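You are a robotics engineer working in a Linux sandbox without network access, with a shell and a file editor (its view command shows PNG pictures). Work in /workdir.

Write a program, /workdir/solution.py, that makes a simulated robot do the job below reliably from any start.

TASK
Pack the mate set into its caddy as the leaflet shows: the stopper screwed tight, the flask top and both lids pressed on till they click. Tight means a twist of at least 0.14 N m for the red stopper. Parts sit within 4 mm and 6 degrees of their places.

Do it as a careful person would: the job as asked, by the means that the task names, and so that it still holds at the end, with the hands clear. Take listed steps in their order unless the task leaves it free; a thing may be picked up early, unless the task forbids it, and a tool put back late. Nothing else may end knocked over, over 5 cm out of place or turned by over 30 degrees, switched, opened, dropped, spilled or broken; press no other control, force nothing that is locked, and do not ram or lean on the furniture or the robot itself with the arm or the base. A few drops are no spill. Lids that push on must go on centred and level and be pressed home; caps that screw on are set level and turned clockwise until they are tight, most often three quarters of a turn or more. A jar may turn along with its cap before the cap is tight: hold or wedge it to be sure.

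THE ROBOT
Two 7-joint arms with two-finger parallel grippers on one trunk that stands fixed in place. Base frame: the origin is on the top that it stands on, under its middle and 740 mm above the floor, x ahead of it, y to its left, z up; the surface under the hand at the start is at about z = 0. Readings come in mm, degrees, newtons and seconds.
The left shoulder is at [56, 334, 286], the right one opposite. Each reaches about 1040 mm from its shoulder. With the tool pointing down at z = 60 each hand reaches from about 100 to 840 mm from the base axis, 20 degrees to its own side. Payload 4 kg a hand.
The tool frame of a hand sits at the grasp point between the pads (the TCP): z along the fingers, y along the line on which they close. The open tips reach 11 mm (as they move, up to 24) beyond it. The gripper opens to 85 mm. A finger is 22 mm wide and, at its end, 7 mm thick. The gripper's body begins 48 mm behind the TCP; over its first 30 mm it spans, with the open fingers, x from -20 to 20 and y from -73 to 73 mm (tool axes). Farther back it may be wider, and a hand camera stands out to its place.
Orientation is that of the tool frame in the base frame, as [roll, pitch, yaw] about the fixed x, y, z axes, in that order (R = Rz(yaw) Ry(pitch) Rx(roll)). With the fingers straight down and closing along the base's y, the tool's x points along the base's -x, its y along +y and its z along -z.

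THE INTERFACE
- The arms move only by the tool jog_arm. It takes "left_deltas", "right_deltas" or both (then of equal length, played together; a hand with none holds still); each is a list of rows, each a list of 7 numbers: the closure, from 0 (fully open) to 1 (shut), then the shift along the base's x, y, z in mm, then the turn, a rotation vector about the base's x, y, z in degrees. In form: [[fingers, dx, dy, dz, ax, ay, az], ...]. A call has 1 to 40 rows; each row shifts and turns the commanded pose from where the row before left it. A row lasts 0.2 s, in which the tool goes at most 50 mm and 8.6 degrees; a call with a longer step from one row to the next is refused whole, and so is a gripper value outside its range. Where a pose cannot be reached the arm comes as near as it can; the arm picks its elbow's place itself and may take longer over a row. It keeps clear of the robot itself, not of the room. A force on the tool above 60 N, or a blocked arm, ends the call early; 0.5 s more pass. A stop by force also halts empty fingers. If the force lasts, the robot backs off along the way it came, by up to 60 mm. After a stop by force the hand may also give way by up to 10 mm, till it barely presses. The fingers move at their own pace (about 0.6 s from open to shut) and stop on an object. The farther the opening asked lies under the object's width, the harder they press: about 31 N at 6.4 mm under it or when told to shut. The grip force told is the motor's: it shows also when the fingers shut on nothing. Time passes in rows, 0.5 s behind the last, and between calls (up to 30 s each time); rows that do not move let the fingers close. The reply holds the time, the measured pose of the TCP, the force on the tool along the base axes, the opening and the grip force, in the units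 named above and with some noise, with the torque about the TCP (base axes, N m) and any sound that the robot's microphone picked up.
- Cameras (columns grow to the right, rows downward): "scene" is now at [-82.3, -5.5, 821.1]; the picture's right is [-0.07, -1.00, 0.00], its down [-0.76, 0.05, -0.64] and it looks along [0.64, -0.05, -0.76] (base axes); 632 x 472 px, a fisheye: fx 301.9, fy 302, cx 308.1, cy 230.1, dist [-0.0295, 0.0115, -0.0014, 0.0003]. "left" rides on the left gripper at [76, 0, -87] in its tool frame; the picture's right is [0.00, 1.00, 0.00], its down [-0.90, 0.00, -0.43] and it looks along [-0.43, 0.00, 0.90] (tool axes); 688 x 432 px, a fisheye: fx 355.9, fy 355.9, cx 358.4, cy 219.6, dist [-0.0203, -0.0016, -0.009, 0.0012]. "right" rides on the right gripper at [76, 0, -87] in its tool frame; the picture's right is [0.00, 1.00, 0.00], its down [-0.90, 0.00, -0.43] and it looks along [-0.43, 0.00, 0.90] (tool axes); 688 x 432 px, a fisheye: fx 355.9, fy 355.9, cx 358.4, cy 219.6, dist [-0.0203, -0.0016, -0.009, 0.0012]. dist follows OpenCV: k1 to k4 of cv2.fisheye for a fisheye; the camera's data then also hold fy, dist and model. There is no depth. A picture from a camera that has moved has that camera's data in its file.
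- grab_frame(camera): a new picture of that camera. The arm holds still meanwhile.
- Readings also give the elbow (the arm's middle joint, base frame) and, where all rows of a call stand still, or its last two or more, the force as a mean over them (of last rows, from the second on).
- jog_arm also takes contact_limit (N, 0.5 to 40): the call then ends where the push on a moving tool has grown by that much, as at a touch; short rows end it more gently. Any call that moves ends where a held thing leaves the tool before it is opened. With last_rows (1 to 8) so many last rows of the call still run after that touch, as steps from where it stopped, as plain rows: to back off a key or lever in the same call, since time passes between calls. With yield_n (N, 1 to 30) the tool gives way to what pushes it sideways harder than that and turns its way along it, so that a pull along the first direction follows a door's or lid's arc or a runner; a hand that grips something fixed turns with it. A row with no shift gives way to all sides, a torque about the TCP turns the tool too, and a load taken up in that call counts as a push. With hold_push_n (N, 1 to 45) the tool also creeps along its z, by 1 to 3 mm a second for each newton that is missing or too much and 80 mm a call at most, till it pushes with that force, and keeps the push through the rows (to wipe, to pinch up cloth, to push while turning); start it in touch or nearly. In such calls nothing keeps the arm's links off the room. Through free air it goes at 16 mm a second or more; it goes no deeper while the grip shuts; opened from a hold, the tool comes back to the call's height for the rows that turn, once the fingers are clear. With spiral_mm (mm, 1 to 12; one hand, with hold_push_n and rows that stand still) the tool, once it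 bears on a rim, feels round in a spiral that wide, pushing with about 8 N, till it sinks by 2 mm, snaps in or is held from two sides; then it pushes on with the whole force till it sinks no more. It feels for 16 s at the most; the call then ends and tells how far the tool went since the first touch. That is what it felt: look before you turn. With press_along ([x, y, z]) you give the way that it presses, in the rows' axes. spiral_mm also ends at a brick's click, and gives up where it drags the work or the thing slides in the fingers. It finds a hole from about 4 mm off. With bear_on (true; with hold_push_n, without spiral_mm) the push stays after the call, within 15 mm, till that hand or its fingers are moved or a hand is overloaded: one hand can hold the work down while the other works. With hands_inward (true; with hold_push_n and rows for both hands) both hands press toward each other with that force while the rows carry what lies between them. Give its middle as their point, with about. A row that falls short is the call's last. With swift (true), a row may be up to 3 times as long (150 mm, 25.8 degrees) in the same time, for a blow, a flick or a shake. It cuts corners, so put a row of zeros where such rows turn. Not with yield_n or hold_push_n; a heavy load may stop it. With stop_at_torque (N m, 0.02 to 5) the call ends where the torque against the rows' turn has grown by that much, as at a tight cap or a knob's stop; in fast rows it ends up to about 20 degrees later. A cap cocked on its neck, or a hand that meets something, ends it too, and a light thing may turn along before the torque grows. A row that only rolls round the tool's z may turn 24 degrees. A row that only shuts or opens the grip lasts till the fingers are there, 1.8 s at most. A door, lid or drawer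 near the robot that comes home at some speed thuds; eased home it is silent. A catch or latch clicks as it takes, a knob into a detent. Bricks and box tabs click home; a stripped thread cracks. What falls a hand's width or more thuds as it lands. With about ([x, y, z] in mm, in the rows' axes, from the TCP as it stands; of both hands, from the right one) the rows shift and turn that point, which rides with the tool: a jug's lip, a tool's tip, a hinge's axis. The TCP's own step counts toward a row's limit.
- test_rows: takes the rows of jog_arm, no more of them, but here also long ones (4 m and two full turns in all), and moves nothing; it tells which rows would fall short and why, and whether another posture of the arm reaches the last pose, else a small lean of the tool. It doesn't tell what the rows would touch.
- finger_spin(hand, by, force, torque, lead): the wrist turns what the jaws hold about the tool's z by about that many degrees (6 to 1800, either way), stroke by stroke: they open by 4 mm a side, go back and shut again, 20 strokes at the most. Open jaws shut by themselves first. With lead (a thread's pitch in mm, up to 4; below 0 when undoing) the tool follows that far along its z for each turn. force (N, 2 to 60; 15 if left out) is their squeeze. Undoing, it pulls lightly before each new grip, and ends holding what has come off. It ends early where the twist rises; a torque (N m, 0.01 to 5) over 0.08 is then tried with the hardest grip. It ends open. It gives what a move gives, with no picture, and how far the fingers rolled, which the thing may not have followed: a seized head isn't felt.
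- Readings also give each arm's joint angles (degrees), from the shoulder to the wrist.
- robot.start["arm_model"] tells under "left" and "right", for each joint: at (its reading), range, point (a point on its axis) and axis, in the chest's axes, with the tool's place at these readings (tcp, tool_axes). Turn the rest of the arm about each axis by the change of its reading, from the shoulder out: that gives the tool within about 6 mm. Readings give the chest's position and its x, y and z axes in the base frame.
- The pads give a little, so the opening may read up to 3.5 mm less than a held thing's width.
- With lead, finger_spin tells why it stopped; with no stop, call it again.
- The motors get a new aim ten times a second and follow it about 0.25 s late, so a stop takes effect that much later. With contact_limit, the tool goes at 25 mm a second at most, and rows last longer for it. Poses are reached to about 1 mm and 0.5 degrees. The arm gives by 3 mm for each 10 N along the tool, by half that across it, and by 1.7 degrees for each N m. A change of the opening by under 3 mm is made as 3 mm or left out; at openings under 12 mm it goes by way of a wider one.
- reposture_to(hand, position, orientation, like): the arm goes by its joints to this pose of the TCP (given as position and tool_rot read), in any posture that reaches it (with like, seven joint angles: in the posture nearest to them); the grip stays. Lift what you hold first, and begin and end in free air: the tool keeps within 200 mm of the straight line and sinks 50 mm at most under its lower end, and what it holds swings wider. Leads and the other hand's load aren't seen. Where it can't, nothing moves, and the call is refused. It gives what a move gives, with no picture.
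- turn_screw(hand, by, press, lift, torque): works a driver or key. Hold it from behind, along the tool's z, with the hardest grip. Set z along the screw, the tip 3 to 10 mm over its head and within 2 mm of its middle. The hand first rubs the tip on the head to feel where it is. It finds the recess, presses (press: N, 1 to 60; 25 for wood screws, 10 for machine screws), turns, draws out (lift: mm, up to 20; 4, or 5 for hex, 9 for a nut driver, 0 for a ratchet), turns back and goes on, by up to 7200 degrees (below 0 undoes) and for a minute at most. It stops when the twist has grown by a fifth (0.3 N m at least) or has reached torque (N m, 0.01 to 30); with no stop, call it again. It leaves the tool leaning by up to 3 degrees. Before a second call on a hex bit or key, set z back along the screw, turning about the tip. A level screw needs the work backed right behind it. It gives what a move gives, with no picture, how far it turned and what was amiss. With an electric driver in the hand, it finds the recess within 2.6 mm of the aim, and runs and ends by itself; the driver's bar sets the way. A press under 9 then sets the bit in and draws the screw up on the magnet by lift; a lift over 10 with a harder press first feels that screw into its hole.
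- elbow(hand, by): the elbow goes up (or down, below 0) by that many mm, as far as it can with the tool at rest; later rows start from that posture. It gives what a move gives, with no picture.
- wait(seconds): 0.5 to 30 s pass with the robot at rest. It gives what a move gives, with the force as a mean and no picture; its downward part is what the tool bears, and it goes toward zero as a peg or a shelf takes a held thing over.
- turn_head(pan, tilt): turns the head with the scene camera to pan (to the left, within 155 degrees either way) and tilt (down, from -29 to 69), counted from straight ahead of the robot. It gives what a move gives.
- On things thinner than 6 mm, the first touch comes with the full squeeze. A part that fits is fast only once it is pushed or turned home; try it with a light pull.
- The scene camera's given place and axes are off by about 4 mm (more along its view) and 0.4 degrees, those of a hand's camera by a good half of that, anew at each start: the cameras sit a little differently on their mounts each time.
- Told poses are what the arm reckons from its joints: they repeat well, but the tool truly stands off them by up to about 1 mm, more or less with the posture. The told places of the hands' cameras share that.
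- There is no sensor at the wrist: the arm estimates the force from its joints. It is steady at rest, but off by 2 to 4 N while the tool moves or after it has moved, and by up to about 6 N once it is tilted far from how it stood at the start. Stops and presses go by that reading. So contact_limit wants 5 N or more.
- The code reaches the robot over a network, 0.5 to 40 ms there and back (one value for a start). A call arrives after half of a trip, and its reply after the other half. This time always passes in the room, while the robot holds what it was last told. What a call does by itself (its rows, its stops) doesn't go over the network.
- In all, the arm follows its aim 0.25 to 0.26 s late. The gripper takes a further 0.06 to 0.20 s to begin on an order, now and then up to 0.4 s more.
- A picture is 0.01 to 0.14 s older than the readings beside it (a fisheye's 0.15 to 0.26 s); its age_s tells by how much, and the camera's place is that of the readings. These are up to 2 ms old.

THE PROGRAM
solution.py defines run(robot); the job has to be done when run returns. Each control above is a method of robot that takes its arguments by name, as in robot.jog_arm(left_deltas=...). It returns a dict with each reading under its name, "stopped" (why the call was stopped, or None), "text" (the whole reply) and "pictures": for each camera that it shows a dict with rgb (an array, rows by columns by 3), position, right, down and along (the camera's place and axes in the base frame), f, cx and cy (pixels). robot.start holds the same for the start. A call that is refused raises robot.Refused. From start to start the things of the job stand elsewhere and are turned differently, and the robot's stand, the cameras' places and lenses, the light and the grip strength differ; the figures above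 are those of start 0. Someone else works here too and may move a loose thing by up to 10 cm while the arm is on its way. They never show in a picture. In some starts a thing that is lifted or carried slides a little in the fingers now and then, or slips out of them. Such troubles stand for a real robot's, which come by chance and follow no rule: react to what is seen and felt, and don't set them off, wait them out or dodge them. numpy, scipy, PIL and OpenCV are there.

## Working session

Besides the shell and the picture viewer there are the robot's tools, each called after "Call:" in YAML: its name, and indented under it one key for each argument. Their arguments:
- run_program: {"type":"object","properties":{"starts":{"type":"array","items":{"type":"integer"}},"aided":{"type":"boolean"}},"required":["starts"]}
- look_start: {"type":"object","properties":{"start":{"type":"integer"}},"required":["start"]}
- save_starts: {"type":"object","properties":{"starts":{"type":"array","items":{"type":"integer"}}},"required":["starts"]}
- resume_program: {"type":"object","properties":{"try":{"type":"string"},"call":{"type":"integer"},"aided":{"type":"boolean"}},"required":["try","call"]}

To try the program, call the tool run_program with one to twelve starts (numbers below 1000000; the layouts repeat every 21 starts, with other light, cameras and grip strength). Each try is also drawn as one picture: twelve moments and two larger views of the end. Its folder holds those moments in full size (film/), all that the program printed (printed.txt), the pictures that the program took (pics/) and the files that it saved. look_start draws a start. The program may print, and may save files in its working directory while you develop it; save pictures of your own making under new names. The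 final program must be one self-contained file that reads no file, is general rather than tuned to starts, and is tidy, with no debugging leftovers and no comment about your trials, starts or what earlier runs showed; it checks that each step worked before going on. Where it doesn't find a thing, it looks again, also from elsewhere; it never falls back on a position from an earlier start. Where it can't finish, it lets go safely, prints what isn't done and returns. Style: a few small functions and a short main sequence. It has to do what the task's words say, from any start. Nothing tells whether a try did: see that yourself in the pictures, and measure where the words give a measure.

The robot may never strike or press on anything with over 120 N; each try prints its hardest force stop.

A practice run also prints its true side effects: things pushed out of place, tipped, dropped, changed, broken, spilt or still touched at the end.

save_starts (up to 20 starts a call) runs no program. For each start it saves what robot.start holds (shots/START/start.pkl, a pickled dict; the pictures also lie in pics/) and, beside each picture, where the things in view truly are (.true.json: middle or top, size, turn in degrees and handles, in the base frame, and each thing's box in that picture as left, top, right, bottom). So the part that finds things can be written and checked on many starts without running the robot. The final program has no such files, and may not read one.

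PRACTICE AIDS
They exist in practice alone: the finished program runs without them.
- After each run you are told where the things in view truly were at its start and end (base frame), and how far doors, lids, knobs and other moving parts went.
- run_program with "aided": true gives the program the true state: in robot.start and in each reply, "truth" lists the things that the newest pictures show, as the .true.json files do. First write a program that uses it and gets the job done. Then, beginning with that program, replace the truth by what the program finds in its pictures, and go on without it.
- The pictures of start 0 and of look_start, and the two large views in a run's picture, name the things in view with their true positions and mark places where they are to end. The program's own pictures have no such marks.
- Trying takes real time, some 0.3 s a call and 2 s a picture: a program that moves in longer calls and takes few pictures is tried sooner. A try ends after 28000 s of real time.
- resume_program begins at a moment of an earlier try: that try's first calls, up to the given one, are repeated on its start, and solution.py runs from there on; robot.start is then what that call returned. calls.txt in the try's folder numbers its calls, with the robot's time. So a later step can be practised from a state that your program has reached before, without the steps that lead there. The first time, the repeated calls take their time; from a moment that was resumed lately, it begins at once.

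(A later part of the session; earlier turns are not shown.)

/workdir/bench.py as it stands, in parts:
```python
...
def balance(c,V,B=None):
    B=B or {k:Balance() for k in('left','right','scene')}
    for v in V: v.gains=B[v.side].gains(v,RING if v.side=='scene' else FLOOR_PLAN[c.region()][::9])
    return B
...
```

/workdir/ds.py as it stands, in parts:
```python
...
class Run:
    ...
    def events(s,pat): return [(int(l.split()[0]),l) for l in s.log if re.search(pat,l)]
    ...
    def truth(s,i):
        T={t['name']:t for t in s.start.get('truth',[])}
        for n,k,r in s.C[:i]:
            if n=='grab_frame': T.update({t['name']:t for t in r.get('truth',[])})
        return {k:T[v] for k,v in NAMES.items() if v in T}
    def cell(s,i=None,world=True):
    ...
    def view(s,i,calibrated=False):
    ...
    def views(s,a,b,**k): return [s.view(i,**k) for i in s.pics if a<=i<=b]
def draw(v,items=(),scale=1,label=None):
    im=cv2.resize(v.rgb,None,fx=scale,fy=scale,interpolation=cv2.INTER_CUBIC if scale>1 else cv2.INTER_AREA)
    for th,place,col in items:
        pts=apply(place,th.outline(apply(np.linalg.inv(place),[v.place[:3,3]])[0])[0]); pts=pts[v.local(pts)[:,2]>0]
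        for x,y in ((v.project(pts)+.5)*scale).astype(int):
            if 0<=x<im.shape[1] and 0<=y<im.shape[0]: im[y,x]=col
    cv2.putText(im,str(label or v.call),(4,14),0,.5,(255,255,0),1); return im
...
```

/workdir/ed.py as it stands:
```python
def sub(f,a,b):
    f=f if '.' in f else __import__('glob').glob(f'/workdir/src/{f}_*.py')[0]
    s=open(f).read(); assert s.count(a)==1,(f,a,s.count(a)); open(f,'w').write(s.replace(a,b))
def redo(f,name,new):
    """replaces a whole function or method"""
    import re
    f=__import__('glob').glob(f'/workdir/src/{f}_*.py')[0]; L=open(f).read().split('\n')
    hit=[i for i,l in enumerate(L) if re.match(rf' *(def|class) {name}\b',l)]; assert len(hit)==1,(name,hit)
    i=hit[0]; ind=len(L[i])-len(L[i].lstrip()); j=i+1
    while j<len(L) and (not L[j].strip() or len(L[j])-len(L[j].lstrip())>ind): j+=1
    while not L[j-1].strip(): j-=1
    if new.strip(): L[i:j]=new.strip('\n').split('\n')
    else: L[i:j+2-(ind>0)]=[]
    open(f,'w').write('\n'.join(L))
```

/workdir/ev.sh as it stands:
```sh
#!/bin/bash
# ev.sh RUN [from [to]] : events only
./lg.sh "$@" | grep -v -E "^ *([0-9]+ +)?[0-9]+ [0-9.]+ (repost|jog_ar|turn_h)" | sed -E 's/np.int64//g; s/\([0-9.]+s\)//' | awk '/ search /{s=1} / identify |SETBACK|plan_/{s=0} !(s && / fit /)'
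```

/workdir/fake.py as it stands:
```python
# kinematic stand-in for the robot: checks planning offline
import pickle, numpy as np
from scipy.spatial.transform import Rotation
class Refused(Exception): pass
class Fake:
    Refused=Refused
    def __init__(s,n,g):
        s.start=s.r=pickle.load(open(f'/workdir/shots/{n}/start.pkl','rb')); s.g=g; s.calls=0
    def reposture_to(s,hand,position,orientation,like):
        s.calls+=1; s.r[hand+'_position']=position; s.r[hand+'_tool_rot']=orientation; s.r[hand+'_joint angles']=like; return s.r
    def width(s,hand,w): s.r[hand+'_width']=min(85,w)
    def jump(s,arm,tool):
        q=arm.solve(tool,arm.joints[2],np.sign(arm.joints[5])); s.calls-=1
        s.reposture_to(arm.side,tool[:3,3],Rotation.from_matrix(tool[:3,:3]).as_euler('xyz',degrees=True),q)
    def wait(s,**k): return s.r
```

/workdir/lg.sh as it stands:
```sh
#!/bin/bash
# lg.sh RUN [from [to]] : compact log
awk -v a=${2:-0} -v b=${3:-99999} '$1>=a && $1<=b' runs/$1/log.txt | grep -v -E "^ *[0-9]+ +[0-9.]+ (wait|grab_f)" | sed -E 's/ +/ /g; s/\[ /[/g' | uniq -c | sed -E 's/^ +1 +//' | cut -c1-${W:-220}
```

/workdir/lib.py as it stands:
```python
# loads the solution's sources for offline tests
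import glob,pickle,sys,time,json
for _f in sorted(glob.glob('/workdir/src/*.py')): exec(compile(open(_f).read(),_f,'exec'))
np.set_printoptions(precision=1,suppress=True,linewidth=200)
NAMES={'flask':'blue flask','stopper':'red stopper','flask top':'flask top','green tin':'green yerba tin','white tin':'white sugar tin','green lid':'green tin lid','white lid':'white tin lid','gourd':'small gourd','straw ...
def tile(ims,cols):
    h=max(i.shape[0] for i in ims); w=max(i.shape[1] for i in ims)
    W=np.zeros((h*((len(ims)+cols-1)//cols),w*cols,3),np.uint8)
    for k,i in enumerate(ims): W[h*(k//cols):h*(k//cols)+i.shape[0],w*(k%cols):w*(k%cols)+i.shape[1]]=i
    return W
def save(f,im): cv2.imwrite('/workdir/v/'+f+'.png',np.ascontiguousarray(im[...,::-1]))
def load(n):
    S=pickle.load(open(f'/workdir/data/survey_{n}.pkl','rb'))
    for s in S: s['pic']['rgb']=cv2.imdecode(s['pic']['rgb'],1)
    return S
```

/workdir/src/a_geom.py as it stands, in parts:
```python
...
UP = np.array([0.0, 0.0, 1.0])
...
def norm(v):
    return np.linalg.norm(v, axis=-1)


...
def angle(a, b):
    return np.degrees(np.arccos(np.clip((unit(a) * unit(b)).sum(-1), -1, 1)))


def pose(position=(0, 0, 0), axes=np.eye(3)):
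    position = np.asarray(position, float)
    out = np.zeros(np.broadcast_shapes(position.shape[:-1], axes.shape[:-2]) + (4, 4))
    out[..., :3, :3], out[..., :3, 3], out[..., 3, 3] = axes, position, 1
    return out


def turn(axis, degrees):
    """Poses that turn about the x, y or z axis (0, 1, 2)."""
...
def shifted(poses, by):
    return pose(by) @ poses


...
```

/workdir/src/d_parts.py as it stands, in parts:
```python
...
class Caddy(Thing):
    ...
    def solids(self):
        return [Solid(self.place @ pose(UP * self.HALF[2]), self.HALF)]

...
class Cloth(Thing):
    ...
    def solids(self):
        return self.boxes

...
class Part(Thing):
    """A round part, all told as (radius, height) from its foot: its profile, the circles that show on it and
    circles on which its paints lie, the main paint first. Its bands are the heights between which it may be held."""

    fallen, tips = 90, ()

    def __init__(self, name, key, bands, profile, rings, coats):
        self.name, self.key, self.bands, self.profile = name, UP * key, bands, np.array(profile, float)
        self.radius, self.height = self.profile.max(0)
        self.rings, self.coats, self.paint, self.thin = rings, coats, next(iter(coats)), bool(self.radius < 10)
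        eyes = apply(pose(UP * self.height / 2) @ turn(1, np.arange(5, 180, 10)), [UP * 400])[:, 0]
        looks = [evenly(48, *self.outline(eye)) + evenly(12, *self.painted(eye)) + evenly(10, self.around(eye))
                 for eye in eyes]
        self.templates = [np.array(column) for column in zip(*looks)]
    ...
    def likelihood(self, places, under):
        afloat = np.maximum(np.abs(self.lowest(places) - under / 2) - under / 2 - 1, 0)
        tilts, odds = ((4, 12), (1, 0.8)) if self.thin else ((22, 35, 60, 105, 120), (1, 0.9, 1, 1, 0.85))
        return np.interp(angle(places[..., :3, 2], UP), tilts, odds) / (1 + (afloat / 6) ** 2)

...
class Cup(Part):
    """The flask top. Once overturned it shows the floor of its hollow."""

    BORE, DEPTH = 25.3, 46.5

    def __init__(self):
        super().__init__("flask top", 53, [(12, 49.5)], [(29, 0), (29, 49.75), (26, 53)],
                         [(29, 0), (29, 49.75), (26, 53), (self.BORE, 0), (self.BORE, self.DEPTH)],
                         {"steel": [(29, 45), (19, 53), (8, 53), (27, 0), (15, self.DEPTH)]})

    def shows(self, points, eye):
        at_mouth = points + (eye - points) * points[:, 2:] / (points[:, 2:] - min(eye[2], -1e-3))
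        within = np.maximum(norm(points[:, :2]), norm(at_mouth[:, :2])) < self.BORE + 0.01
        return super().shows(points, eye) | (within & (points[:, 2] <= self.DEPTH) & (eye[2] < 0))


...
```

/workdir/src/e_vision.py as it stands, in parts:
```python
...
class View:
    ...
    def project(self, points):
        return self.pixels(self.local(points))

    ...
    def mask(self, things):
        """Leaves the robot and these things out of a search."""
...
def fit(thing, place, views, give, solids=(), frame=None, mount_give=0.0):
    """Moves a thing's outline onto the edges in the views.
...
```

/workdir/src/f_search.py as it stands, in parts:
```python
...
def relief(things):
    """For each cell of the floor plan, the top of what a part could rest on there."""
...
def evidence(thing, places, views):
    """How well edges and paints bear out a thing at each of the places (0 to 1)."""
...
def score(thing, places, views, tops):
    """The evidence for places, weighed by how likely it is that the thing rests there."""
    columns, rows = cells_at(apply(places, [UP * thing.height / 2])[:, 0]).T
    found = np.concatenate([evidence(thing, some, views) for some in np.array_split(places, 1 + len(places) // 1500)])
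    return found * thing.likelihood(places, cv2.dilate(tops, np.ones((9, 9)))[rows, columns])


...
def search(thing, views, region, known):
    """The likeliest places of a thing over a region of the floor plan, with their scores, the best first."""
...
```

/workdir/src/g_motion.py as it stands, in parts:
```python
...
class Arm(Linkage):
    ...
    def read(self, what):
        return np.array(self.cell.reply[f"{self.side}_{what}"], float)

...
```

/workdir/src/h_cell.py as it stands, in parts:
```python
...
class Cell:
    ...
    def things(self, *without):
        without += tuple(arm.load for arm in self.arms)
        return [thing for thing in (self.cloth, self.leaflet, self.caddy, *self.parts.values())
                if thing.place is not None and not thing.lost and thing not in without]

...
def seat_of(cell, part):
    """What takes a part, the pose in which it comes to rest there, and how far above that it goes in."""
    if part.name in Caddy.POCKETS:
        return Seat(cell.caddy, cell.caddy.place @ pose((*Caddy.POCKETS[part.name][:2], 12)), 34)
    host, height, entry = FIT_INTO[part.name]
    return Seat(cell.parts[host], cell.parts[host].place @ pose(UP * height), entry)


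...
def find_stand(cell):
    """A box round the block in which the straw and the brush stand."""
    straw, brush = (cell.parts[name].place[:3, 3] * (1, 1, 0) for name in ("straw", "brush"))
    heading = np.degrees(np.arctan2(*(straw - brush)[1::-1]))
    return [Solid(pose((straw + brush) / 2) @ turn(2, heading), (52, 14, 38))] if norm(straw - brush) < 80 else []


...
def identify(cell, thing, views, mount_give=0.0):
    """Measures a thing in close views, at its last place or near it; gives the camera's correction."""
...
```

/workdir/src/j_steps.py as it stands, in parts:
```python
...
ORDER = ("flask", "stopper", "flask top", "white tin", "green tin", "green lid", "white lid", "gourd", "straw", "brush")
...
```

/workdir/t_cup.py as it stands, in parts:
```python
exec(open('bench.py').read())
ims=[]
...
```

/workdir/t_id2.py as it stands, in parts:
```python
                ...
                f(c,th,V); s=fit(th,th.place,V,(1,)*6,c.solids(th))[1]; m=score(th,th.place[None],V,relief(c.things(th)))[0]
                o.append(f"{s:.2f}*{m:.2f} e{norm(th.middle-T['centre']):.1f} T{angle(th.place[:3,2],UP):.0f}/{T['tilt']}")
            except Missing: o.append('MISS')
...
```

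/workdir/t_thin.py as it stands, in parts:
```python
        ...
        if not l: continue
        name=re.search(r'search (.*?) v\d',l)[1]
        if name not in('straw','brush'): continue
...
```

```bash
cd /workdir; cat > t_id3.py <<'E'
# identify on the recorded inspect views: t_id3.py k n 'names' prefixes
exec(open('bench.py').read())
names=sys.argv[3].replace('_',' ').split(','); pre=tuple(sys.argv[4].split(','))
for n in [n for n in sorted(os.listdir('keep')) if n.startswith(pre)][int(sys.argv[1])::int(sys.argv[2])]:
    R=Run(n); c0=R.cell(); B=balance(c0,R.views(0,R.surveyed)); out=[]
    ins=[i for i in R.pics if 'inspect' in R.ctx[i]]
    for a,b in zip(ins,ins[1:]):
        l=next((l for i,l in R.events(r'  search ') if i==b),None)
        if not l: continue
        name=re.search(r'search (.*?) v\d',l)[1]
        if name not in names or len(out)>7: continue
        c=R.cell(b); c.clutter=find_stand(c0); V=[R.view(a),R.view(b)]; balance(c,V,B); th=c.parts[name]; T=R.truth(b+8)[name]
        for k in ORDER:
            p=c.parts[k]; p.packed=p is not th and norm(p.middle-seat_of(c,p).place[:3,3]-UP*p.height/2)<15
        th.place=shifted(th.place,(2,-2,1)); th.lost=False
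        try:
            identify(c,th,V); s=fit(th,th.place,V,(1,)*6,c.solids(th))[1]; m=score(th,th.place[None],V,relief(c.things(th)))[0]
            o=f"{s:.2f}*{m:.2f} e{norm(th.middle-T['centre']):.1f} T{angle(th.place[:3,2],UP):.0f}/{T['tilt']}"
            if abs(angle(th.place[:3,2],UP)-T['tilt'])>12 or norm(th.middle-T['centre'])>4: o+=' !!'
        except Missing: o=f'MISS/{T["tilt"]} !!'
        out.append(f"{name[:1]+name[-3:]}@{b} "+o.replace(' 0.',' .').replace('*0.','*.'))
    print(n[:3],n[9:],' | '.join(out),flush=True)
E
cat par.sh; time ./par.sh t_id3.py "0 2 flask_top 030,031,033,035" "1 2 flask_top 030,031,033,035"; cat /tmp/a /tmp/b | sort
```

```text
#!/bin/bash
# par.sh script "args1" "args2"
export OMP_NUM_THREADS=1 OPENBLAS_NUM_THREADS=1 OPENCV_FOR_THREADS_NUM=1
python3 $1 $2 > /tmp/a 2>&1 & python3 $1 $3 > /tmp/b 2>&1; wait; cat /tmp/a /tmp/b
030 63 ftop@191 0.87*.62 e1.1 T0/0
030 65 ftop@223 0.91*.58 e1.4 T10/10
030 67 ftop@177 0.74*.62 e1.1 T0/0
030 69 
030 71 ftop@167 0.79*.65 e0.7 T0/0
030 73 ftop@204 0.84*.61 e1.2 T11/11
031 75 ftop@219 0.84*.62 e1.9 T0/0
031 77 ftop@179 0.83*.66 e64.0 T0/0 !! | ftop@191 0.85*.66 e1.3 T0/0 | ftop@199 0.76*.66 e1.4 T0/0
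031 79 ftop@177 0.77*.53 e3.1 T14/14
031 81 ftop@191 0.82*.62 e0.6 T0/0
031 84 ftop@194 0.81*.61 e1.2 T0/0
031 94 ftop@208 0.86*.61 e1.5 T11/11
033 100 ftop@186 0.87*.61 e0.7 T14/14
033 102 ftop@189 0.77*.61 e0.6 T0/0 | ftop@206 0.90*.63 e0.5 T0/0 | ftop@214 0.83*.65 e0.6 T0/0
033 105 ftop@184 0.81*.63 e0.5 T0/0
033 107 ftop@189 0.89*.64 e0.7 T10/10
033 96 ftop@231 0.80*.60 e0.7 T0/0
033 98 ftop@187 0.85*.66 e1.3 T0/0
035 126 ftop@227 0.80*.61 e91.0 T0/0 !! | ftop@239 0.88*.62 e0.9 T0/0 | ftop@247 0.75*.62 e1.4 T1/0
035 128 ftop@222 0.92*.66 e3.0 T10/10
035 130 ftop@171 0.75*.66 e1.5 T0/0
035 132 ftop@223 0.89*.63 e0.7 T12/12 | ftop@279 MISS/90 !! | ftop@316 0.93*.34 e764.1 T161/90 !! | ftop@364 MISS/90 !!
035 134 ftop@343 0.83*.62 e0.8 T0/0
035 136 ftop@213 0.83*.60 e0.8 T11/11 | ftop@251 0.87*.43 e2.2 T180/180 | ftop@274 0.87*.46 e2.0 T180/180 | ftop@337 0.80*.50 e2.2 T180/180 | ftop@351 0.80*.49 e2.5 T180/180 | ftop@362 0.81*.51 e2.1 T180/180 | ftop@375 0.87*.51 e1.3 T180/180
030 64 ftop@175 0.77*.62 e1.3 T0/0
030 66 ftop@181 0.87*.62 e1.3 T10/10
030 68 ftop@185 0.94*.60 e0.5 T14/14
030 70 ftop@193 0.81*.67 e1.1 T1/0
030 72 ftop@183 0.82*.61 e0.9 T10/10
030 74 ftop@181 0.92*.61 e0.5 T10/10
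031 76 ftop@201 0.79*.64 e0.7 T0/0
031 78 ftop@220 0.71*.57 e2.7 T0/0 | ftop@228 0.79*.61 e2.4 T0/0
031 80 ftop@182 0.85*.59 e0.5 T9/9
031 82 ftop@228 0.76*.57 e0.2 T0/0
031 90 ftop@260 0.86*.57 e0.9 T13/12
031 95 ftop@193 0.86*.64 e0.6 T10/10
033 101 ftop@184 0.89*.61 e1.5 T9/9
033 103 ftop@225 0.79*.62 e0.3 T0/0
033 106 ftop@179 0.83*.60 e1.4 T0/0
033 111 ftop@215 0.88*.66 e0.4 T12/12
033 97 ftop@195 0.77*.61 e0.8 T0/0
033 99 ftop@261 0.89*.66 e1.6 T10/10
035 127 ftop@255 0.85*.65 e1.9 T0/0
035 129 ftop@291 0.86*.66 e1.7 T10/10
035 131 ftop@236 0.88*.62 e0.8 T14/14 | ftop@276 0.86*.52 e0.9 T180/180 | ftop@352 0.75*.64 e81.2 T0/178 !! | ftop@421 0.86*.53 e68.0 T180/180 !!
035 133 ftop@172 0.80*.64 e0.5 T0/0
035 135 
035 137 ftop@225 0.85*.63 e0.8 T10/10
030 63 ftop@191 0.87*.62 e1.1 T0/0
030 64 ftop@175 0.77*.62 e1.3 T0/0
030 65 ftop@223 0.91*.58 e1.4 T10/10
030 66 ftop@181 0.87*.62 e1.3 T10/10
030 67 ftop@177 0.74*.62 e1.1 T0/0
030 68 ftop@185 0.94*.60 e0.5 T14/14
030 69 
030 70 ftop@193 0.81*.67 e1.1 T1/0
030 71 ftop@167 0.79*.65 e0.7 T0/0
030 72 ftop@183 0.82*.61 e0.9 T10/10
030 73 ftop@204 0.84*.61 e1.2 T11/11
030 74 ftop@181 0.92*.61 e0.5 T10/10
031 75 ftop@219 0.84*.62 e1.9 T0/0
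031 76 ftop@201 0.79*.64 e0.7 T0/0
031 77 ftop@179 0.83*.66 e64.0 T0/0 !! | ftop@191 0.85*.66 e1.3 T0/0 | ftop@199 0.76*.66 e1.4 T0/0
031 78 ftop@220 0.71*.57 e2.7 T0/0 | ftop@228 0.79*.61 e2.4 T0/0
031 79 ftop@177 0.77*.53 e3.1 T14/14
031 80 ftop@182 0.85*.59 e0.5 T9/9
031 81 ftop@191 0.82*.62 e0.6 T0/0
031 82 ftop@228 0.76*.57 e0.2 T0/0
031 84 ftop@194 0.81*.61 e1.2 T0/0
031 90 ftop@260 0.86*.57 e0.9 T13/12
031 94 ftop@208 0.86*.61 e1.5 T11/11
031 95 ftop@193 0.86*.64 e0.6 T10/10
033 100 ftop@186 0.87*.61 e0.7 T14/14
033 101 ftop@184 0.89*.61 e1.5 T9/9
033 102 ftop@189 0.77*.61 e0.6 T0/0 | ftop@206 0.90*.63 e0.5 T0/0 | ftop@214 0.83*.65 e0.6 T0/0
033 103 ftop@225 0.79*.62 e0.3 T0/0
033 105 ftop@184 0.81*.63 e0.5 T0/0
033 106 ftop@179 0.83*.60 e1.4 T0/0
033 107 ftop@189 0.89*.64 e0.7 T10/10
033 111 ftop@215 0.88*.66 e0.4 T12/12
033 96 ftop@231 0.80*.60 e0.7 T0/0
033 97 ftop@195 0.77*.61 e0.8 T0/0
033 98 ftop@187 0.85*.66 e1.3 T0/0
033 99 ftop@261 0.89*.66 e1.6 T10/10
035 126 ftop@227 0.80*.61 e91.0 T0/0 !! | ftop@239 0.88*.62 e0.9 T0/0 | ftop@247 0.75*.62 e1.4 T1/0
035 127 ftop@255 0.85*.65 e1.9 T0/0
035 128 ftop@222 0.92*.66 e3.0 T10/10
035 129 ftop@291 0.86*.66 e1.7 T10/10
035 130 ftop@171 0.75*.66 e1.5 T0/0
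035 131 ftop@236 0.88*.62 e0.8 T14/14 | ftop@276 0.86*.52 e0.9 T180/180 | ftop@352 0.75*.64 e81.2 T0/178 !! | ftop@421 0.86*.53 e68.0 T180/180 !!
035 132 ftop@223 0.89*.63 e0.7 T12/12 | ftop@279 MISS/90 !! | ftop@316 0.93*.34 e764.1 T161/90 !! | ftop@364 MISS/90 !!
035 133 ftop@172 0.80*.64 e0.5 T0/0
035 134 ftop@343 0.83*.62 e0.8 T0/0
035 135 
035 136 ftop@213 0.83*.60 e0.8 T11/11 | ftop@251 0.87*.43 e2.2 T180/180 | ftop@274 0.87*.46 e2.0 T180/180 | ftop@337 0.80*.50 e2.2 T180/180 | ftop@351 0.80*.49 e2.5 T180/180 | ftop@362 0.81*.51 e2.1 T180/180 | ftop@375 0.87*.51 e1.3 T180/180
035 137 ftop@225 0.85*.63 e0.8 T10/10
real	3m37.637s
user	6m22.704s
sys	0m0.819s
```

```bash
cd /workdir; cat > t_c2.py <<'E'
exec(open('bench.py').read())
ims=[]
for n,b in (('035_start131',352),('035_start132',316)):
    R=Run(n); c0=R.cell(); B=balance(c0,R.views(0,R.surveyed)); cs=[k for k in R.pics if k<=b][-2:]
    c=R.cell(b); V=[R.view(k) for k in cs]; balance(c,V,B); th=c.parts['flask top']
    l=[l for i,l in R.events('search flask top') if i==b][0]; print(l)
    m=np.array(re.search(r'\] \[([^]]*)\] T',l)[1].split(),float); th.place=pose(m-UP*26)
    for k in ORDER:
        p=c.parts[k]; p.packed=p is not th and norm(p.middle-seat_of(c,p).place[:3,3]-UP*p.height/2)<15
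    try: identify(c,th,V)
    except Missing: print('miss')
    tops=relief(c.things(th)); print(th.middle,angle(th.place[:3,2],UP))
    for g in (th.place,th.place@pose(UP*53)@turn(1,180)):
        pl,s,_=fit(th,g,V,(5,5,5,10,10,10),c.solids(th)); print(s,score(th,pl[None],V,tops),evidence(th,pl[None],V))
        for v in V:
            im=draw(v,[(th,pl,(255,0,0))],2); x,y=(v.project(th.middle)*2).astype(int); ims.append(np.pad(im,((300,300),(300,300),(0,0)))[y+100:y+500,x+120:x+480])
save('a',tile(ims,4))
E
python3 t_c2.py
```

```text
 352  783.6   search flask top v2 [0.64, 0.43, 0.42, 0.4] [ 525.7 -124.    28.3] T1 err[  1.7  -1.  -81.7] t178 (0.4s)
[ 525.1 -124.3   28.8] 0.1612945301010273
0.7428318524181743 [0.6] [0.6]
0.8668999385905297 [0.5] [0.6]
 316  709.0   search flask top v2 [0.28, 0.27, 0.26, 0.26] [607.4  75.5  30.5] T83 err[-143.6 -305.5  741.5] t90 (0.4s)
miss
[607.4  75.5  31. ] 0.0
0.12066479815069772 [0.2] [0.2]
0.12497427925858862 [0.2] [0.2]
```

View /workdir/v/a.png

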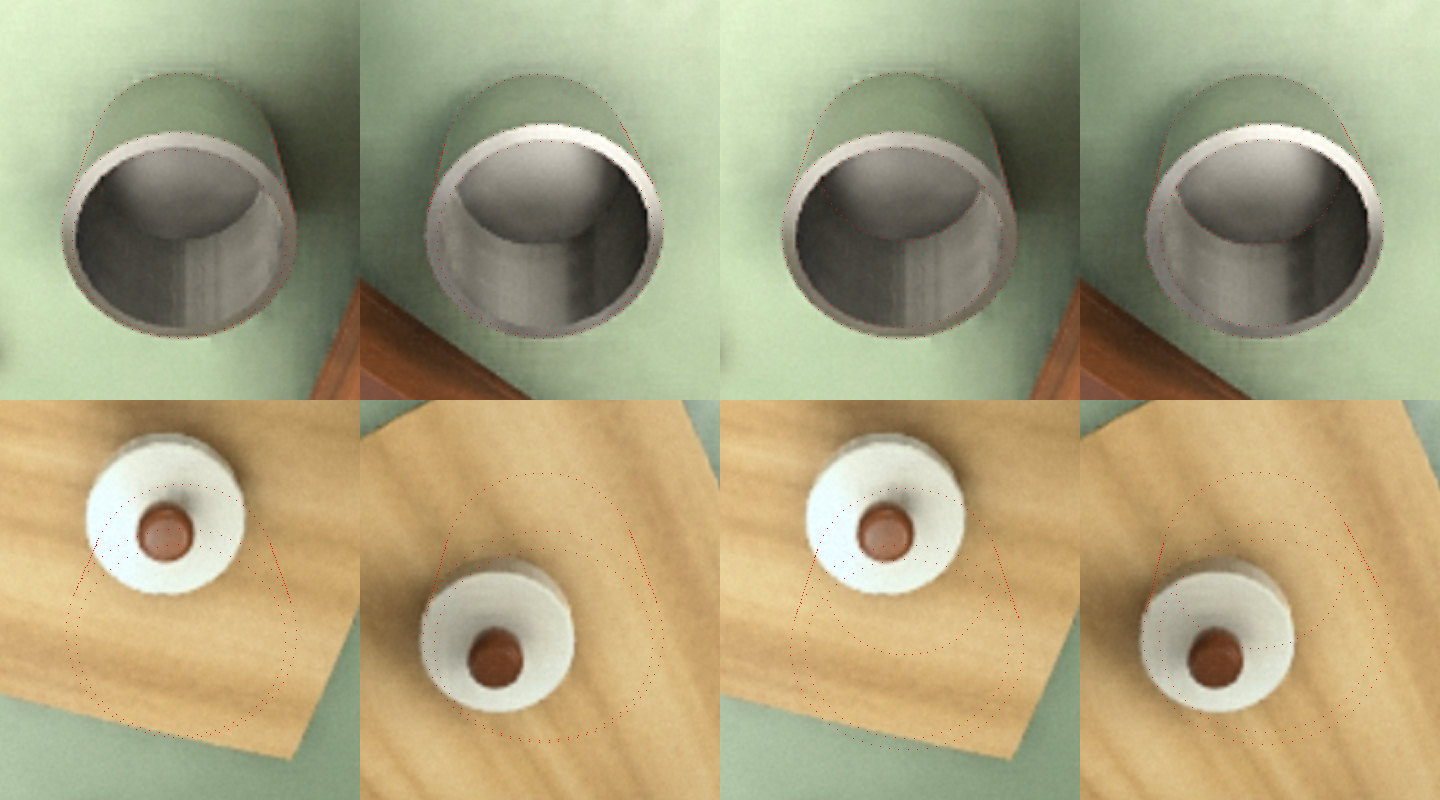

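```bash
cd /workdir; cat > t_c3.py <<'E'
exec(open('bench.py').read())
o=[]
for n in [n for n in sorted(os.listdir('keep')) if n.startswith(('026','027','030','031','033','035'))][int(sys.argv[1])::2]:
    R=Run(n); c0=R.cell(); B=None
    for b,l in R.events('identify flask top'):
        B=B or balance(c0,R.views(0,R.surveyed)[:6])
        cs=[k for k in R.pics if k<=b][-2:]; c=R.cell(b); V=[R.view(k) for k in cs]; balance(c,V,B); th=c.parts['flask top']
        m=np.array(re.search(r'top \[([^]]*)\] T',l)[1].split(),float); t=R.truth(b+25)['flask top']['tilt']
        for v in V: v.mask(c.things(th))
        r=[]
        for g in (pose(m-UP*26.5),pose(m+UP*26.5)@turn(1,180)):
            pl,s,_=fit(th,g,V,(5,5,5,10,10,10),c.solids(th)); r+=[s,evidence(th,pl[None],V)[0]]
        o.append(f"t{t}:{r[0]:.2f}/{r[2]:.2f},{r[1]:.2f}/{r[3]:.2f}".replace('0.','.'))
print('  '.join(sorted(o)))
E
./par.sh t_c3.py 0 1
```

```text
t0:.55/.41,.56/.51  t0:.74/.51,.62/.53  t0:.76/.43,.59/.48  t0:.76/.53,.66/.56  t0:.76/.55,.63/.54  t0:.77/.55,.66/.57  t0:.78/.52,.61/.51  t0:.79/.55,.65/.54  t0:.80/.56,.61/.52  t0:.81/.55,.63/.55  t0:.81/.60,.63/.54  t0:.82/.55,.65/.54  t0:.82/.56,.65/.54  t0:.82/.57,.62/.52  t0:.82/.63,.61/.52  t0:.83/.53,.66/.57  t0:.83/.54,.63/.53  t0:.83/.55,.64/.56  t0:.83/.56,.61/.55  t0:.83/.59,.62/.52  t0:.84/.52,.66/.56  t0:.84/.57,.61/.49  t0:.84/.60,.64/.53  t0:.85/.57,.61/.51  t0:.85/.57,.66/.57  t0:.86/.56,.63/.52  t0:.86/.59,.65/.55  t0:.87/.52,.61/.52  t0:.87/.59,.62/.52  t0:.88/.60,.61/.53  t0:.89/.45,.61/.54  t0:.90/.43,.64/.54  t0:.90/.53,.58/.53  t0:.90/.63,.67/.55  t0:.92/.63,.66/.55  t179:.74/.88,.50/.57  t180:.40/.81,.53/.58  t180:.42/.79,.53/.59  t180:.59/.81,.58/.60  t180:.82/.58,.60/.51  t1:.80/.54,.60/.55  t1:.87/.63,.62/.58  t1:.89/.62,.63/.56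  t90:.89/.58,.63/.53
t0:.71/.46,.58/.50  t0:.73/.50,.60/.53  t0:.76/.49,.57/.50  t0:.76/.59,.66/.56  t0:.77/.51,.61/.54  t0:.77/.59,.62/.54  t0:.78/.46,.58/.52  t0:.79/.53,.62/.54  t0:.79/.54,.62/.53  t0:.79/.56,.64/.55  t0:.79/.58,.61/.54  t0:.80/.52,.61/.54  t0:.80/.58,.64/.54  t0:.81/.58,.63/.54  t0:.81/.59,.67/.58  t0:.81/.60,.61/.53  t0:.83/.51,.61/.50  t0:.83/.56,.59/.45  t0:.83/.59,.60/.51  t0:.84/.57,.64/.54  t0:.84/.58,.57/.48  t0:.84/.58,.64/.52  t0:.85/.40,.58/.48  t0:.85/.62,.65/.54  t0:.86/.60,.66/.55  t0:.87/.57,.62/.53  t0:.87/.59,.62/.50  t0:.88/.61,.66/.54  t0:.89/.52,.61/.55  t0:.89/.60,.66/.55  t0:.90/.64,.64/.53  t0:.91/.57,.61/.50  t0:.93/.47,.61/.50  t0:.93/.61,.65/.53  t180:.65/.85,.63/.61  t180:.68/.85,.63/.62  t180:.75/.87,.64/.63  t180:.87/.49,.62/.53  t1:.87/.41,.61/.50
```

```bash
cd /workdir; cat > /tmp/e.py <<'E'
exec(open('ed.py').read())
sub('d','''    fallen, tips = 90, ()
''','''    fallen, tips, overturning = 90, (), 0.85
''')
sub('d','''((22, 35, 60, 105, 120), (1, 0.9, 1, 1, 0.85))
''','''((22, 35, 60, 105, 120), (1, 0.9, 1, 1, self.overturning))
''')
sub('d','''    BORE, DEPTH = 25.3, 46.5
''','''    BORE, DEPTH, overturning = 25.3, 46.5, 1.0
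''')
E
python3 /tmp/e.py; W=200 ./ev.sh 035_start136 362 | head -40; echo; W=200 ./ev.sh 035_start135 150 | head -50
```

```text
362 810.1 search flask top v2 [0.54, 0.44, 0.41, 0.4] [824.9 193.3 36.9] T7 err[-3.1 0.3 1.9] t180 
362 810.1 identify flask top [827.9 194.6 33.5] T180 err[-0.1 1.6 -1.5] t180 share 0.85 like 0.44 
362 810.1 plan_move flask top right (125, 180) h15 cost 4.5 SPARE [510. 100. 29.] T90 
375 861.2 search flask top v2 [0.54, 0.45, 0.41, 0.38] [828.1 193.9 36.5] T2 err[0.1 0.9 1.5] t180 
375 861.2 identify flask top [828.3 193.7 37.1] T0 err[0.3 0.7 2.1] t180 share 0.74 like 0.48 
375 861.2 plan_move flask top right (50, 0) h53 cost 3.6 
380 871.4 fit flask top v3 share 0.69 [828.4 193.8 37. ] T0 err[0.4 0.8 2. ] t180 
386 879.8 measure_grip flask top share 0.58 grip [-36.2 0.1 38.9] was [-36.1 0. 40.8] tilted 1.9 [828.5 193.7 87.5] T2 err[0.5 -0.3 3.5] t180 
391 885.5 measure_grip flask top share 0.59 grip [-36.2 0.1 38.3] was [-36.2 0.1 38.9] tilted 0.7 [615.8 300.4 256.6] T0 err[-0.2 -0.6 3.6] t177 
391 885.5 fit flask v1 share 0.00 [615.7 301.5 94.8] T1 err[0.7 0.5 -0.2] t0 
394 888.2 measure_grip flask top share 0.59 grip [-36.2 0.1 38.3] was [-36.2 0.1 38.9] tilted 0.5 [616. 300.2 229.4] T1 err[-0. -0.8 4.4] t177 
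394 888.2 fit caddy v2 share 0.97 [605.4 193.7 22.6] T0 err[-0.6 0.7 -0.4] t0 
394 888.2 fit flask v2 share 0.00 [615. 302. 94.8] T1 err[-0. 1. -0.2] t0 
398 892.3 measure_grip flask top share 0.57 grip [-36.3 0.1 39.1] was [-36.2 0.1 38.3] tilted 0.1 [615.6 301.1 223.1] T1 err[0.6 0.1 3.1] t179 
399 910.0 TEXT clock: 910.0
400 911.4 SETBACK the flask top doesn't go in
405 915.8 measure_grip flask top share 0.55 grip [-36.3 0.1 40. ] was [-36.3 0.1 39.1] tilted 0.4 [615.5 300.9 256.1] T1 err[0.5 1.9 2.1] t179 
405 915.8 fit caddy v1 share 0.99 [605.5 193.7 22.6] T0 err[-0.5 0.7 -0.4] t0 
405 915.8 fit flask v1 share 0.82 [614.9 302.1 94.9] T1 err[-0.1 1.1 -0.1] t0 
408 918.5 measure_grip flask top share 0.55 grip [-36.3 0.1 39.9] was [-36.3 0.1 39.1] tilted 0.3 [615.2 301.8 229.8] T1 err[0.2 1.8 2.8] t178 
408 918.5 fit caddy v2 share 0.98 [605.6 193.7 22.6] T0 err[-0.4 0.7 -0.4] t0 
408 918.5 fit flask v2 share 0.00 [614.9 302.2 94.9] T1 err[-0.1 1.2 -0.1] t0 
412 922.6 measure_grip flask top share 0.57 grip [-36.3 0.1 40. ] was [-36.3 0.1 39.9] tilted 0.1 [614.7 300.9 222.2] T1 err[-0.3 0.9 2.2] t179 
413 940.5 TEXT clock: 940.5
414 941.8 SETBACK the flask top doesn't go in
419 946.1 measure_grip flask top share 0.54 grip [-36.1 0.1 40.1] was [-36.3 0.1 40. ] tilted 0.2 [613.9 302.4 257.2] T1 err[-0.1 2.4 2.2] t178 
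419 946.1 fit caddy v1 share 0.99 [605.4 194.1 22.7] T0 err[-0.6 1.1 -0.3] t0 
419 946.1 fit flask v1 share 0.87 [614.7 302.4 94.9] T1 err[-0.3 1.4 -0.1] t0 
422 948.9 measure_grip flask top share 0.55 grip [-36.1 0.1 40.1] was [-36.3 0.1 40. ] tilted 0.2 [614.9 301.7 229.9] T1 err[-0.1 1.7 1.9] t178 
422 948.9 fit caddy v2 share 0.98 [605.4 194.1 22.8] T0 err[-0.6 1.1 -0.2] t0 
422 948.9 fit flask v2 share 0.00 [614.9 302.5 95. ] T1 err[-0.1 1.5 0. ] t0 
426 953.1 measure_grip flask top share 0.54 grip [-36.1 0.1 40.2] was [-36.1 0.1 40.1] tilted 0.1 [615. 301.3 222.5] T1 err[-0. 1.3 2.5] t178 
427 970.7 TEXT clock: 970.7
428 972.0 SETBACK the flask top doesn't go in
433 979.2 measure_grip flask top share 0.55 grip [-35.9 0.1 39.1] was [-36.1 0.1 40.2] tilted 0.4 [486.1 111.7 117. ] T0 err[-0.9 0.7 3. ] t179 

150 298.3 search stopper v3 [0.66, 0.48, 0.44, 0.4] [712.1 269.7 14.7] T179 err[1.1 -1.3 -0.3] t180 
150 298.3 plan_move stopper NONE 
158 322.9 search stopper v2 [0.61, 0.42, 0.4, 0.38] [711.5 269.3 15.6] T173 err[0.5 -1.7 0.6] t180 
158 322.9 identify stopper [711.8 269.7 15. ] T177 err[0.8 -1.3 0. ] t180 share 0.60 like 0.58 
158 322.9 plan_move stopper NONE 
158 322.9 SETBACK no grasp brings the stopper to its place
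158 322.9 plan_move stopper NONE 
165 343.8 search stopper v2 [0.61, 0.41, 0.41, 0.4] [711.5 269.6 15.4] T172 err[0.5 -1.4 0.4] t180 
165 343.8 identify stopper [711.8 269.7 15. ] T177 err[0.8 -1.3 0. ] t180 share 0.58 like 0.59 
165 343.8 plan_move stopper NONE 
165 343.8 SETBACK no grasp brings the stopper to its place
165 343.8 plan_move stopper NONE 
172 364.3 search stopper v2 [0.61, 0.42, 0.41, 0.39] [711.9 270.1 15.3] T175 err[0.9 -0.9 0.3] t180 
172 364.3 identify stopper [711.7 269.7 14.9] T178 err[0.7 -1.3 -0.1] t180 share 0.62 like 0.59 
172 364.3 plan_move stopper NONE 
172 364.3 SETBACK no grasp brings the stopper to its place
172 364.3 plan_move stopper NONE 
179 385.7 search stopper v2 [0.6, 0.41, 0.4, 0.39] [711.2 269.6 14.4] T174 err[0.2 -1.4 -0.6] t180 
179 385.7 identify stopper [711.7 269.9 14.9] T178 err[0.7 -1.1 -0.1] t180 share 0.63 like 0.59 
179 385.7 plan_move stopper NONE 
179 385.7 SETBACK no grasp brings the stopper to its place
179 385.7 plan_move stopper NONE 
186 407.5 search stopper v2 [0.6, 0.4, 0.38, 0.37] [711.2 269.7 14.1] T176 err[0.2 -1.3 -0.9] t180 
186 407.5 identify stopper [711.8 269.9 14.9] T178 err[0.8 -1.1 -0.1] t180 share 0.62 like 0.59 
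186 407.5 plan_move stopper NONE 
186 407.5 SETBACK no grasp brings the stopper to its place
186 407.5 plan_move stopper NONE 
193 428.8 search stopper v2 [0.6, 0.41, 0.37, 0.27] [711.3 269.8 14.4] T174 err[0.3 -1.2 -0.6] t180 
193 428.8 identify stopper [711.8 270. 15. ] T178 err[0.8 -1. -0. ] t180 share 0.58 like 0.59 
193 428.8 plan_move stopper NONE 
193 428.8 SETBACK no grasp brings the stopper to its place
193 428.8 plan_move stopper NONE 
200 450.4 search stopper v2 [0.6, 0.4, 0.39, 0.38] [711.3 270.6 16.8] T175 err[0.3 -0.4 1.8] t180 
200 450.4 identify stopper [711.9 269.9 15.4] T178 err[0.9 -1.1 0.4] t180 share 0.61 like 0.59 
200 450.4 plan_move stopper NONE 
200 450.4 SETBACK no grasp brings the stopper to its place
```

```bash
cd /workdir; cat t_mc.py; cat sim.py; cat fake.py
```

```text
# Monte Carlo: can a part in a random resting pose be brought to its seat (planning only)?
exec(open('bench.py').read())
KS=eval(os.environ.get('KS','range(10)'))
def world(n):
    r=_R(); r.start=pickle.load(open(f'shots/{n}/start.pkl','rb')); c=Cell(r); c.reply=dict(r.start)
    W=pickle.load(open(f'data/world_{n}.pkl','rb')); c.table=Solid(W['table'],TABLE); c.bare=W['bare']; c.clutter=[Solid(p,h) for p,h in W['clutter']]
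    for t in (c.leaflet,c.caddy,*c.parts.values()): t.place=W['places'][t.name]
    for a in c.arms: setq(a,np.r_[REST,0])
    return c
def setq(a,q,t=None):
    t=a.frames(q)[2] if t is None else t
    a.cell.reply.update({a.side+'_joint angles':q,a.side+'_position':t[:3,3],a.side+'_tool_rot':Rotation.from_matrix(t[:3,:3]).as_euler('xyz',degrees=True)})
def sample(seed):
    d=np.random.default_rng(seed); c=world(int(d.integers(20))); k=int(d.choice(KS)); p=c.parts[ORDER[k]]; home=p.middle
    for name in ORDER[:k]: q=c.parts[name]; q.place=seat_of(c,q).place; q.packed=True
    for _ in range(200):
        ways=p.stances(); w=int(d.choice([0]*(len(KS)>2)+[1,1,1,len(ways)-1])) or int(p.thin); way=ways[w][0]
        spot=(home+(c.caddy.middle-home)*d.random())*(1,1,0)+np.r_[d.normal(0,80,2),0]
        pl=pose(spot)@turn(2,d.uniform(0,360))@shifted(way,-UP*BOARD/2); b=p.balls(pl)
        room=clearance(b[None,:,:3],b[:,3],c.solids(p)+POLE+[a.solids()[0] for a in c.arms],-100)[0]
        if room>0 and c.table.distance(spot)<0: p.place=pl; return c,p,room
def chain(c,p,n=5):
    o=[]
    for _ in range(n):
        m=plan_move(c,p,c.arms)
        if not m: return False,o
        arm,g,seat=m; o.append(f"{arm.side[0]}{int(g.kind[1])}"+('D' if seat is None else '' if seat.host else 'S' if seat.place[2,2]>.99 else 'T%.0f'%angle(seat.place[:3,2],UP)))
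        c.tried[arm,g.kind]+=1; c.tried[arm,p]+=1
        if seat and seat.host: return True,o
        c.tried['detour',p]+=1
        if seat: p.place=seat.place if seat.place[2,2]<.5 else pose(seat.place[:3,3]*(1,1,0)); c.spares[p][:]=[s for s in c.spares[p] if s is not seat]; continue
        paths,costs=pick_paths(arm,p,g,arm.obstacles(p)); J,e=arm.postures(paths,arm.obstacles(p)); b=np.argmin(costs+e)
        if not np.isfinite((costs+e)[b]): return False,o
        grip=np.linalg.inv(paths[b,1])@p.place; setq(arm,J[b,1],shifted(paths[b,1],UP*12)); c.reply[arm.side+'_width']=g.width
        new=shifted(plan_drag(arm,p,grip)@grip,-UP*12); o[-1]+=f"{norm((new-p.place)[:3,3]):.0f}"; p.place=new; setq(arm,np.r_[REST,0])
    return False,o
if __name__=='__main__':
    good=n=0
    for seed in (range(*map(int,sys.argv[1:4])) if sys.argv[1]!='only' else map(int,sys.argv[2:])):
        c,p,room=sample(seed); t0=time.process_time(); s=f"{seed} {p.name} T{angle(p.place[:3,2],UP):.0f} at {p.middle[:2].round()} room {min(room,99):.0f} dcad {c.caddy.solids()[0].distance(p.middle):.0f} dcol {min(norm((p.middle-a.shoulder)[:2]) for a in c.arms):.0f}"
        ok,o=chain(c,p); good+=ok; n+=1
        if not ok or len(o)>2 or len(KS)<3: print('ok  ' if ok else 'FAIL',s,*o,f'{time.process_time()-t0:.0f}s',flush=True)
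    print(good,'of',n)
# kinematic dry run of the whole program on saved worlds, with perfect sight: finds crashes and planning dead ends
import sys,os
exec(open('/workdir/lib.py').read())
class Refused(Exception): pass
class Sim:
    Refused=Refused
    def __init__(s,n):
        s.start=pickle.load(open(f'/workdir/shots/{n}/start.pkl','rb')); s.r={k:v for k,v in s.start.items() if k not in('pictures','truth')}; s.r['stopped']=None; s.r['text']=''
        s.L={k:Linkage(s.start,k) for k in('left','right')}; s.hold={}; s.short=0
    def tool(s,h): return pose(s.r[h+'_position'],Rotation.from_euler('xyz',s.r[h+'_tool_rot'],degrees=True).as_matrix())
    def set(s,h,t,q): s.r.update({h+'_position':t[:3,3].tolist(),h+'_tool_rot':Rotation.from_matrix(t[:3,:3]).as_euler('xyz',degrees=True).tolist(),h+'_joint angles':list(q)})
    def out(s,dt,**k): s.r['clock']+=dt; return dict(s.r,**k)
    def reposture_to(s,hand,position,orientation,like):
        d=np.abs(np.array(like)-s.r[hand+'_joint angles']).max(); s.set(hand,pose(position,Rotation.from_euler('xyz',orientation,degrees=True).as_matrix()),like); return s.out(1+d/18)
    def jog_arm(s,left_deltas=None,right_deltas=None,**k):
        h='left' if left_deltas else 'right'; rows=np.array(left_deltas or right_deltas); t=s.tool(h); q=np.array(s.r[h+'_joint angles'])
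        assert len(rows)<=40 and norm(rows[:,1:4]).max()<=50 and norm(rows[:,4:]).max()<=8.6
        t=pose(t[:3,3]+rows[:,1:4].sum(0),Rotation.from_rotvec(rows[:,4:].sum(0),degrees=True).as_matrix()@t[:3,:3])
        if sys._getframe(1).f_code.co_name=='call' and 'contact_limit' in k and k['contact_limit']!=12: t=shifted(t,UP*(15 if k['contact_limit']==6 else 8))
        q2=s.L[h].solve(t,q[2])
        if s.L[h].slack(q2)<0 or np.abs(q2-q).max()>100: _log('OUT OF REACH',q,q2); s.short+=1; q2=q
        s.set(h,t,q2); s.r[h+'_width']=max(85*(1-rows[-1,0]),s.hold.get(h,0) if rows[-1,0]==1 else 0)
        if rows[-1,0]<1: s.hold.pop(h,0)
        return s.out(.5+.2*len(rows),heard='snap' if 'press' in _stack2() else None)
    def wait(s,seconds): return s.out(1)
    def turn_head(s,**k): return s.out(1)
    def finger_spin(s,hand,**k): s.r[hand+'_width']=44; return s.out(90,stopped='torque asked',**{'fingers rolled':890})
    def grab_frame(s,camera):
        p=dict(s.start['pictures'][camera])
        if camera!='scene': c=s.tool(camera)@CAMERA; p.update(position=c[:3,3],right=c[:3,0],down=c[:3,1],along=c[:3,2])
        else: p.update(position=np.array([-90.4,0,810.8]),right=np.array([0,-1.,0]),down=np.array([-.847,0,-.5316]),along=np.array([.5316,0,-.847]))
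        return dict(pictures={camera:p},stopped=None)
def _stack2():
    f=sys._getframe(); o=[]
    while f: o.append(f.f_code.co_name); f=f.f_back
    return o
W={}
def search(th,v,region,known): return W['places'][th.name][None],np.array([.7])
def fit(th,place,v,give,solids=(),frame=None,mount_give=0.0): return place,.9,np.eye(4)
def evidence(th,places,v): return np.full(len(places),.7)
def identify(c,th,v,mount_give=0):
    for x in v: x.mask([])
    return np.eye(4)
def find_table(v): return Solid(W['table'],TABLE)
def find_cloth(*a): return Cloth()
def find_stand(c): return [Solid(p,h) for p,h in W['clutter']]
def paint_plan(*a): return (W['bare']>0)*1.0
Balance.gains=lambda *a:np.ones(3)
View.maps=property(lambda v:np.zeros((17,*v.rgb.shape[:2]),np.uint8))
_rf=reach_for
def reach_for(arm,part,grasp,*a):
    f=arm.fingers
    def g(w):
        if w==0: sim.hold[arm.side]=grasp.width
        return f(w)
    arm.fingers=g
    try: return _rf(arm,part,grasp,*a)
    finally: del arm.fingers
_fl=Arm.flaws; _ro=Arm.route; CH=[]
def flaws(*a): CH[-1]+=1; return _fl(*a)
def route(*a):
    CH.append(0); t=time.process_time(); r=_ro(*a)
    if r is None or CH[-1]>300: _log('ROUTE',r is not None,CH[-1],f'{time.process_time()-t:.1f}s',a[0].joints,a[1])
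    return r
Arm.flaws,Arm.route=flaws,route
exec(open('devwrap.py').read())
if __name__=='__main__':
    os.makedirs('runs/sim',exist_ok=True)
    for n in map(int,sys.argv[1:]):
        W.update(pickle.load(open(f'data/world_{n}.pkl','rb'))); sim=Sim(n); os.makedirs(f'runs/sim{n}',exist_ok=True)
        _S.update(logname=f'runs/sim{n}/log.txt',n=0,pics=0,calls=[],clock=0); print('==',n); run(sim); print('short',sim.short,flush=True) if sim.short else 0
# kinematic stand-in for the robot: checks planning offline
import pickle, numpy as np
from scipy.spatial.transform import Rotation
class Refused(Exception): pass
class Fake:
    Refused=Refused
    def __init__(s,n,g):
        s.start=s.r=pickle.load(open(f'/workdir/shots/{n}/start.pkl','rb')); s.g=g; s.calls=0
    def reposture_to(s,hand,position,orientation,like):
        s.calls+=1; s.r[hand+'_position']=position; s.r[hand+'_tool_rot']=orientation; s.r[hand+'_joint angles']=like; return s.r
    def width(s,hand,w): s.r[hand+'_width']=min(85,w)
    def jump(s,arm,tool):
        q=arm.solve(tool,arm.joints[2],np.sign(arm.joints[5])); s.calls-=1
        s.reposture_to(arm.side,tool[:3,3],Rotation.from_matrix(tool[:3,:3]).as_euler('xyz',degrees=True),q)
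    def wait(s,**k): return s.r
```

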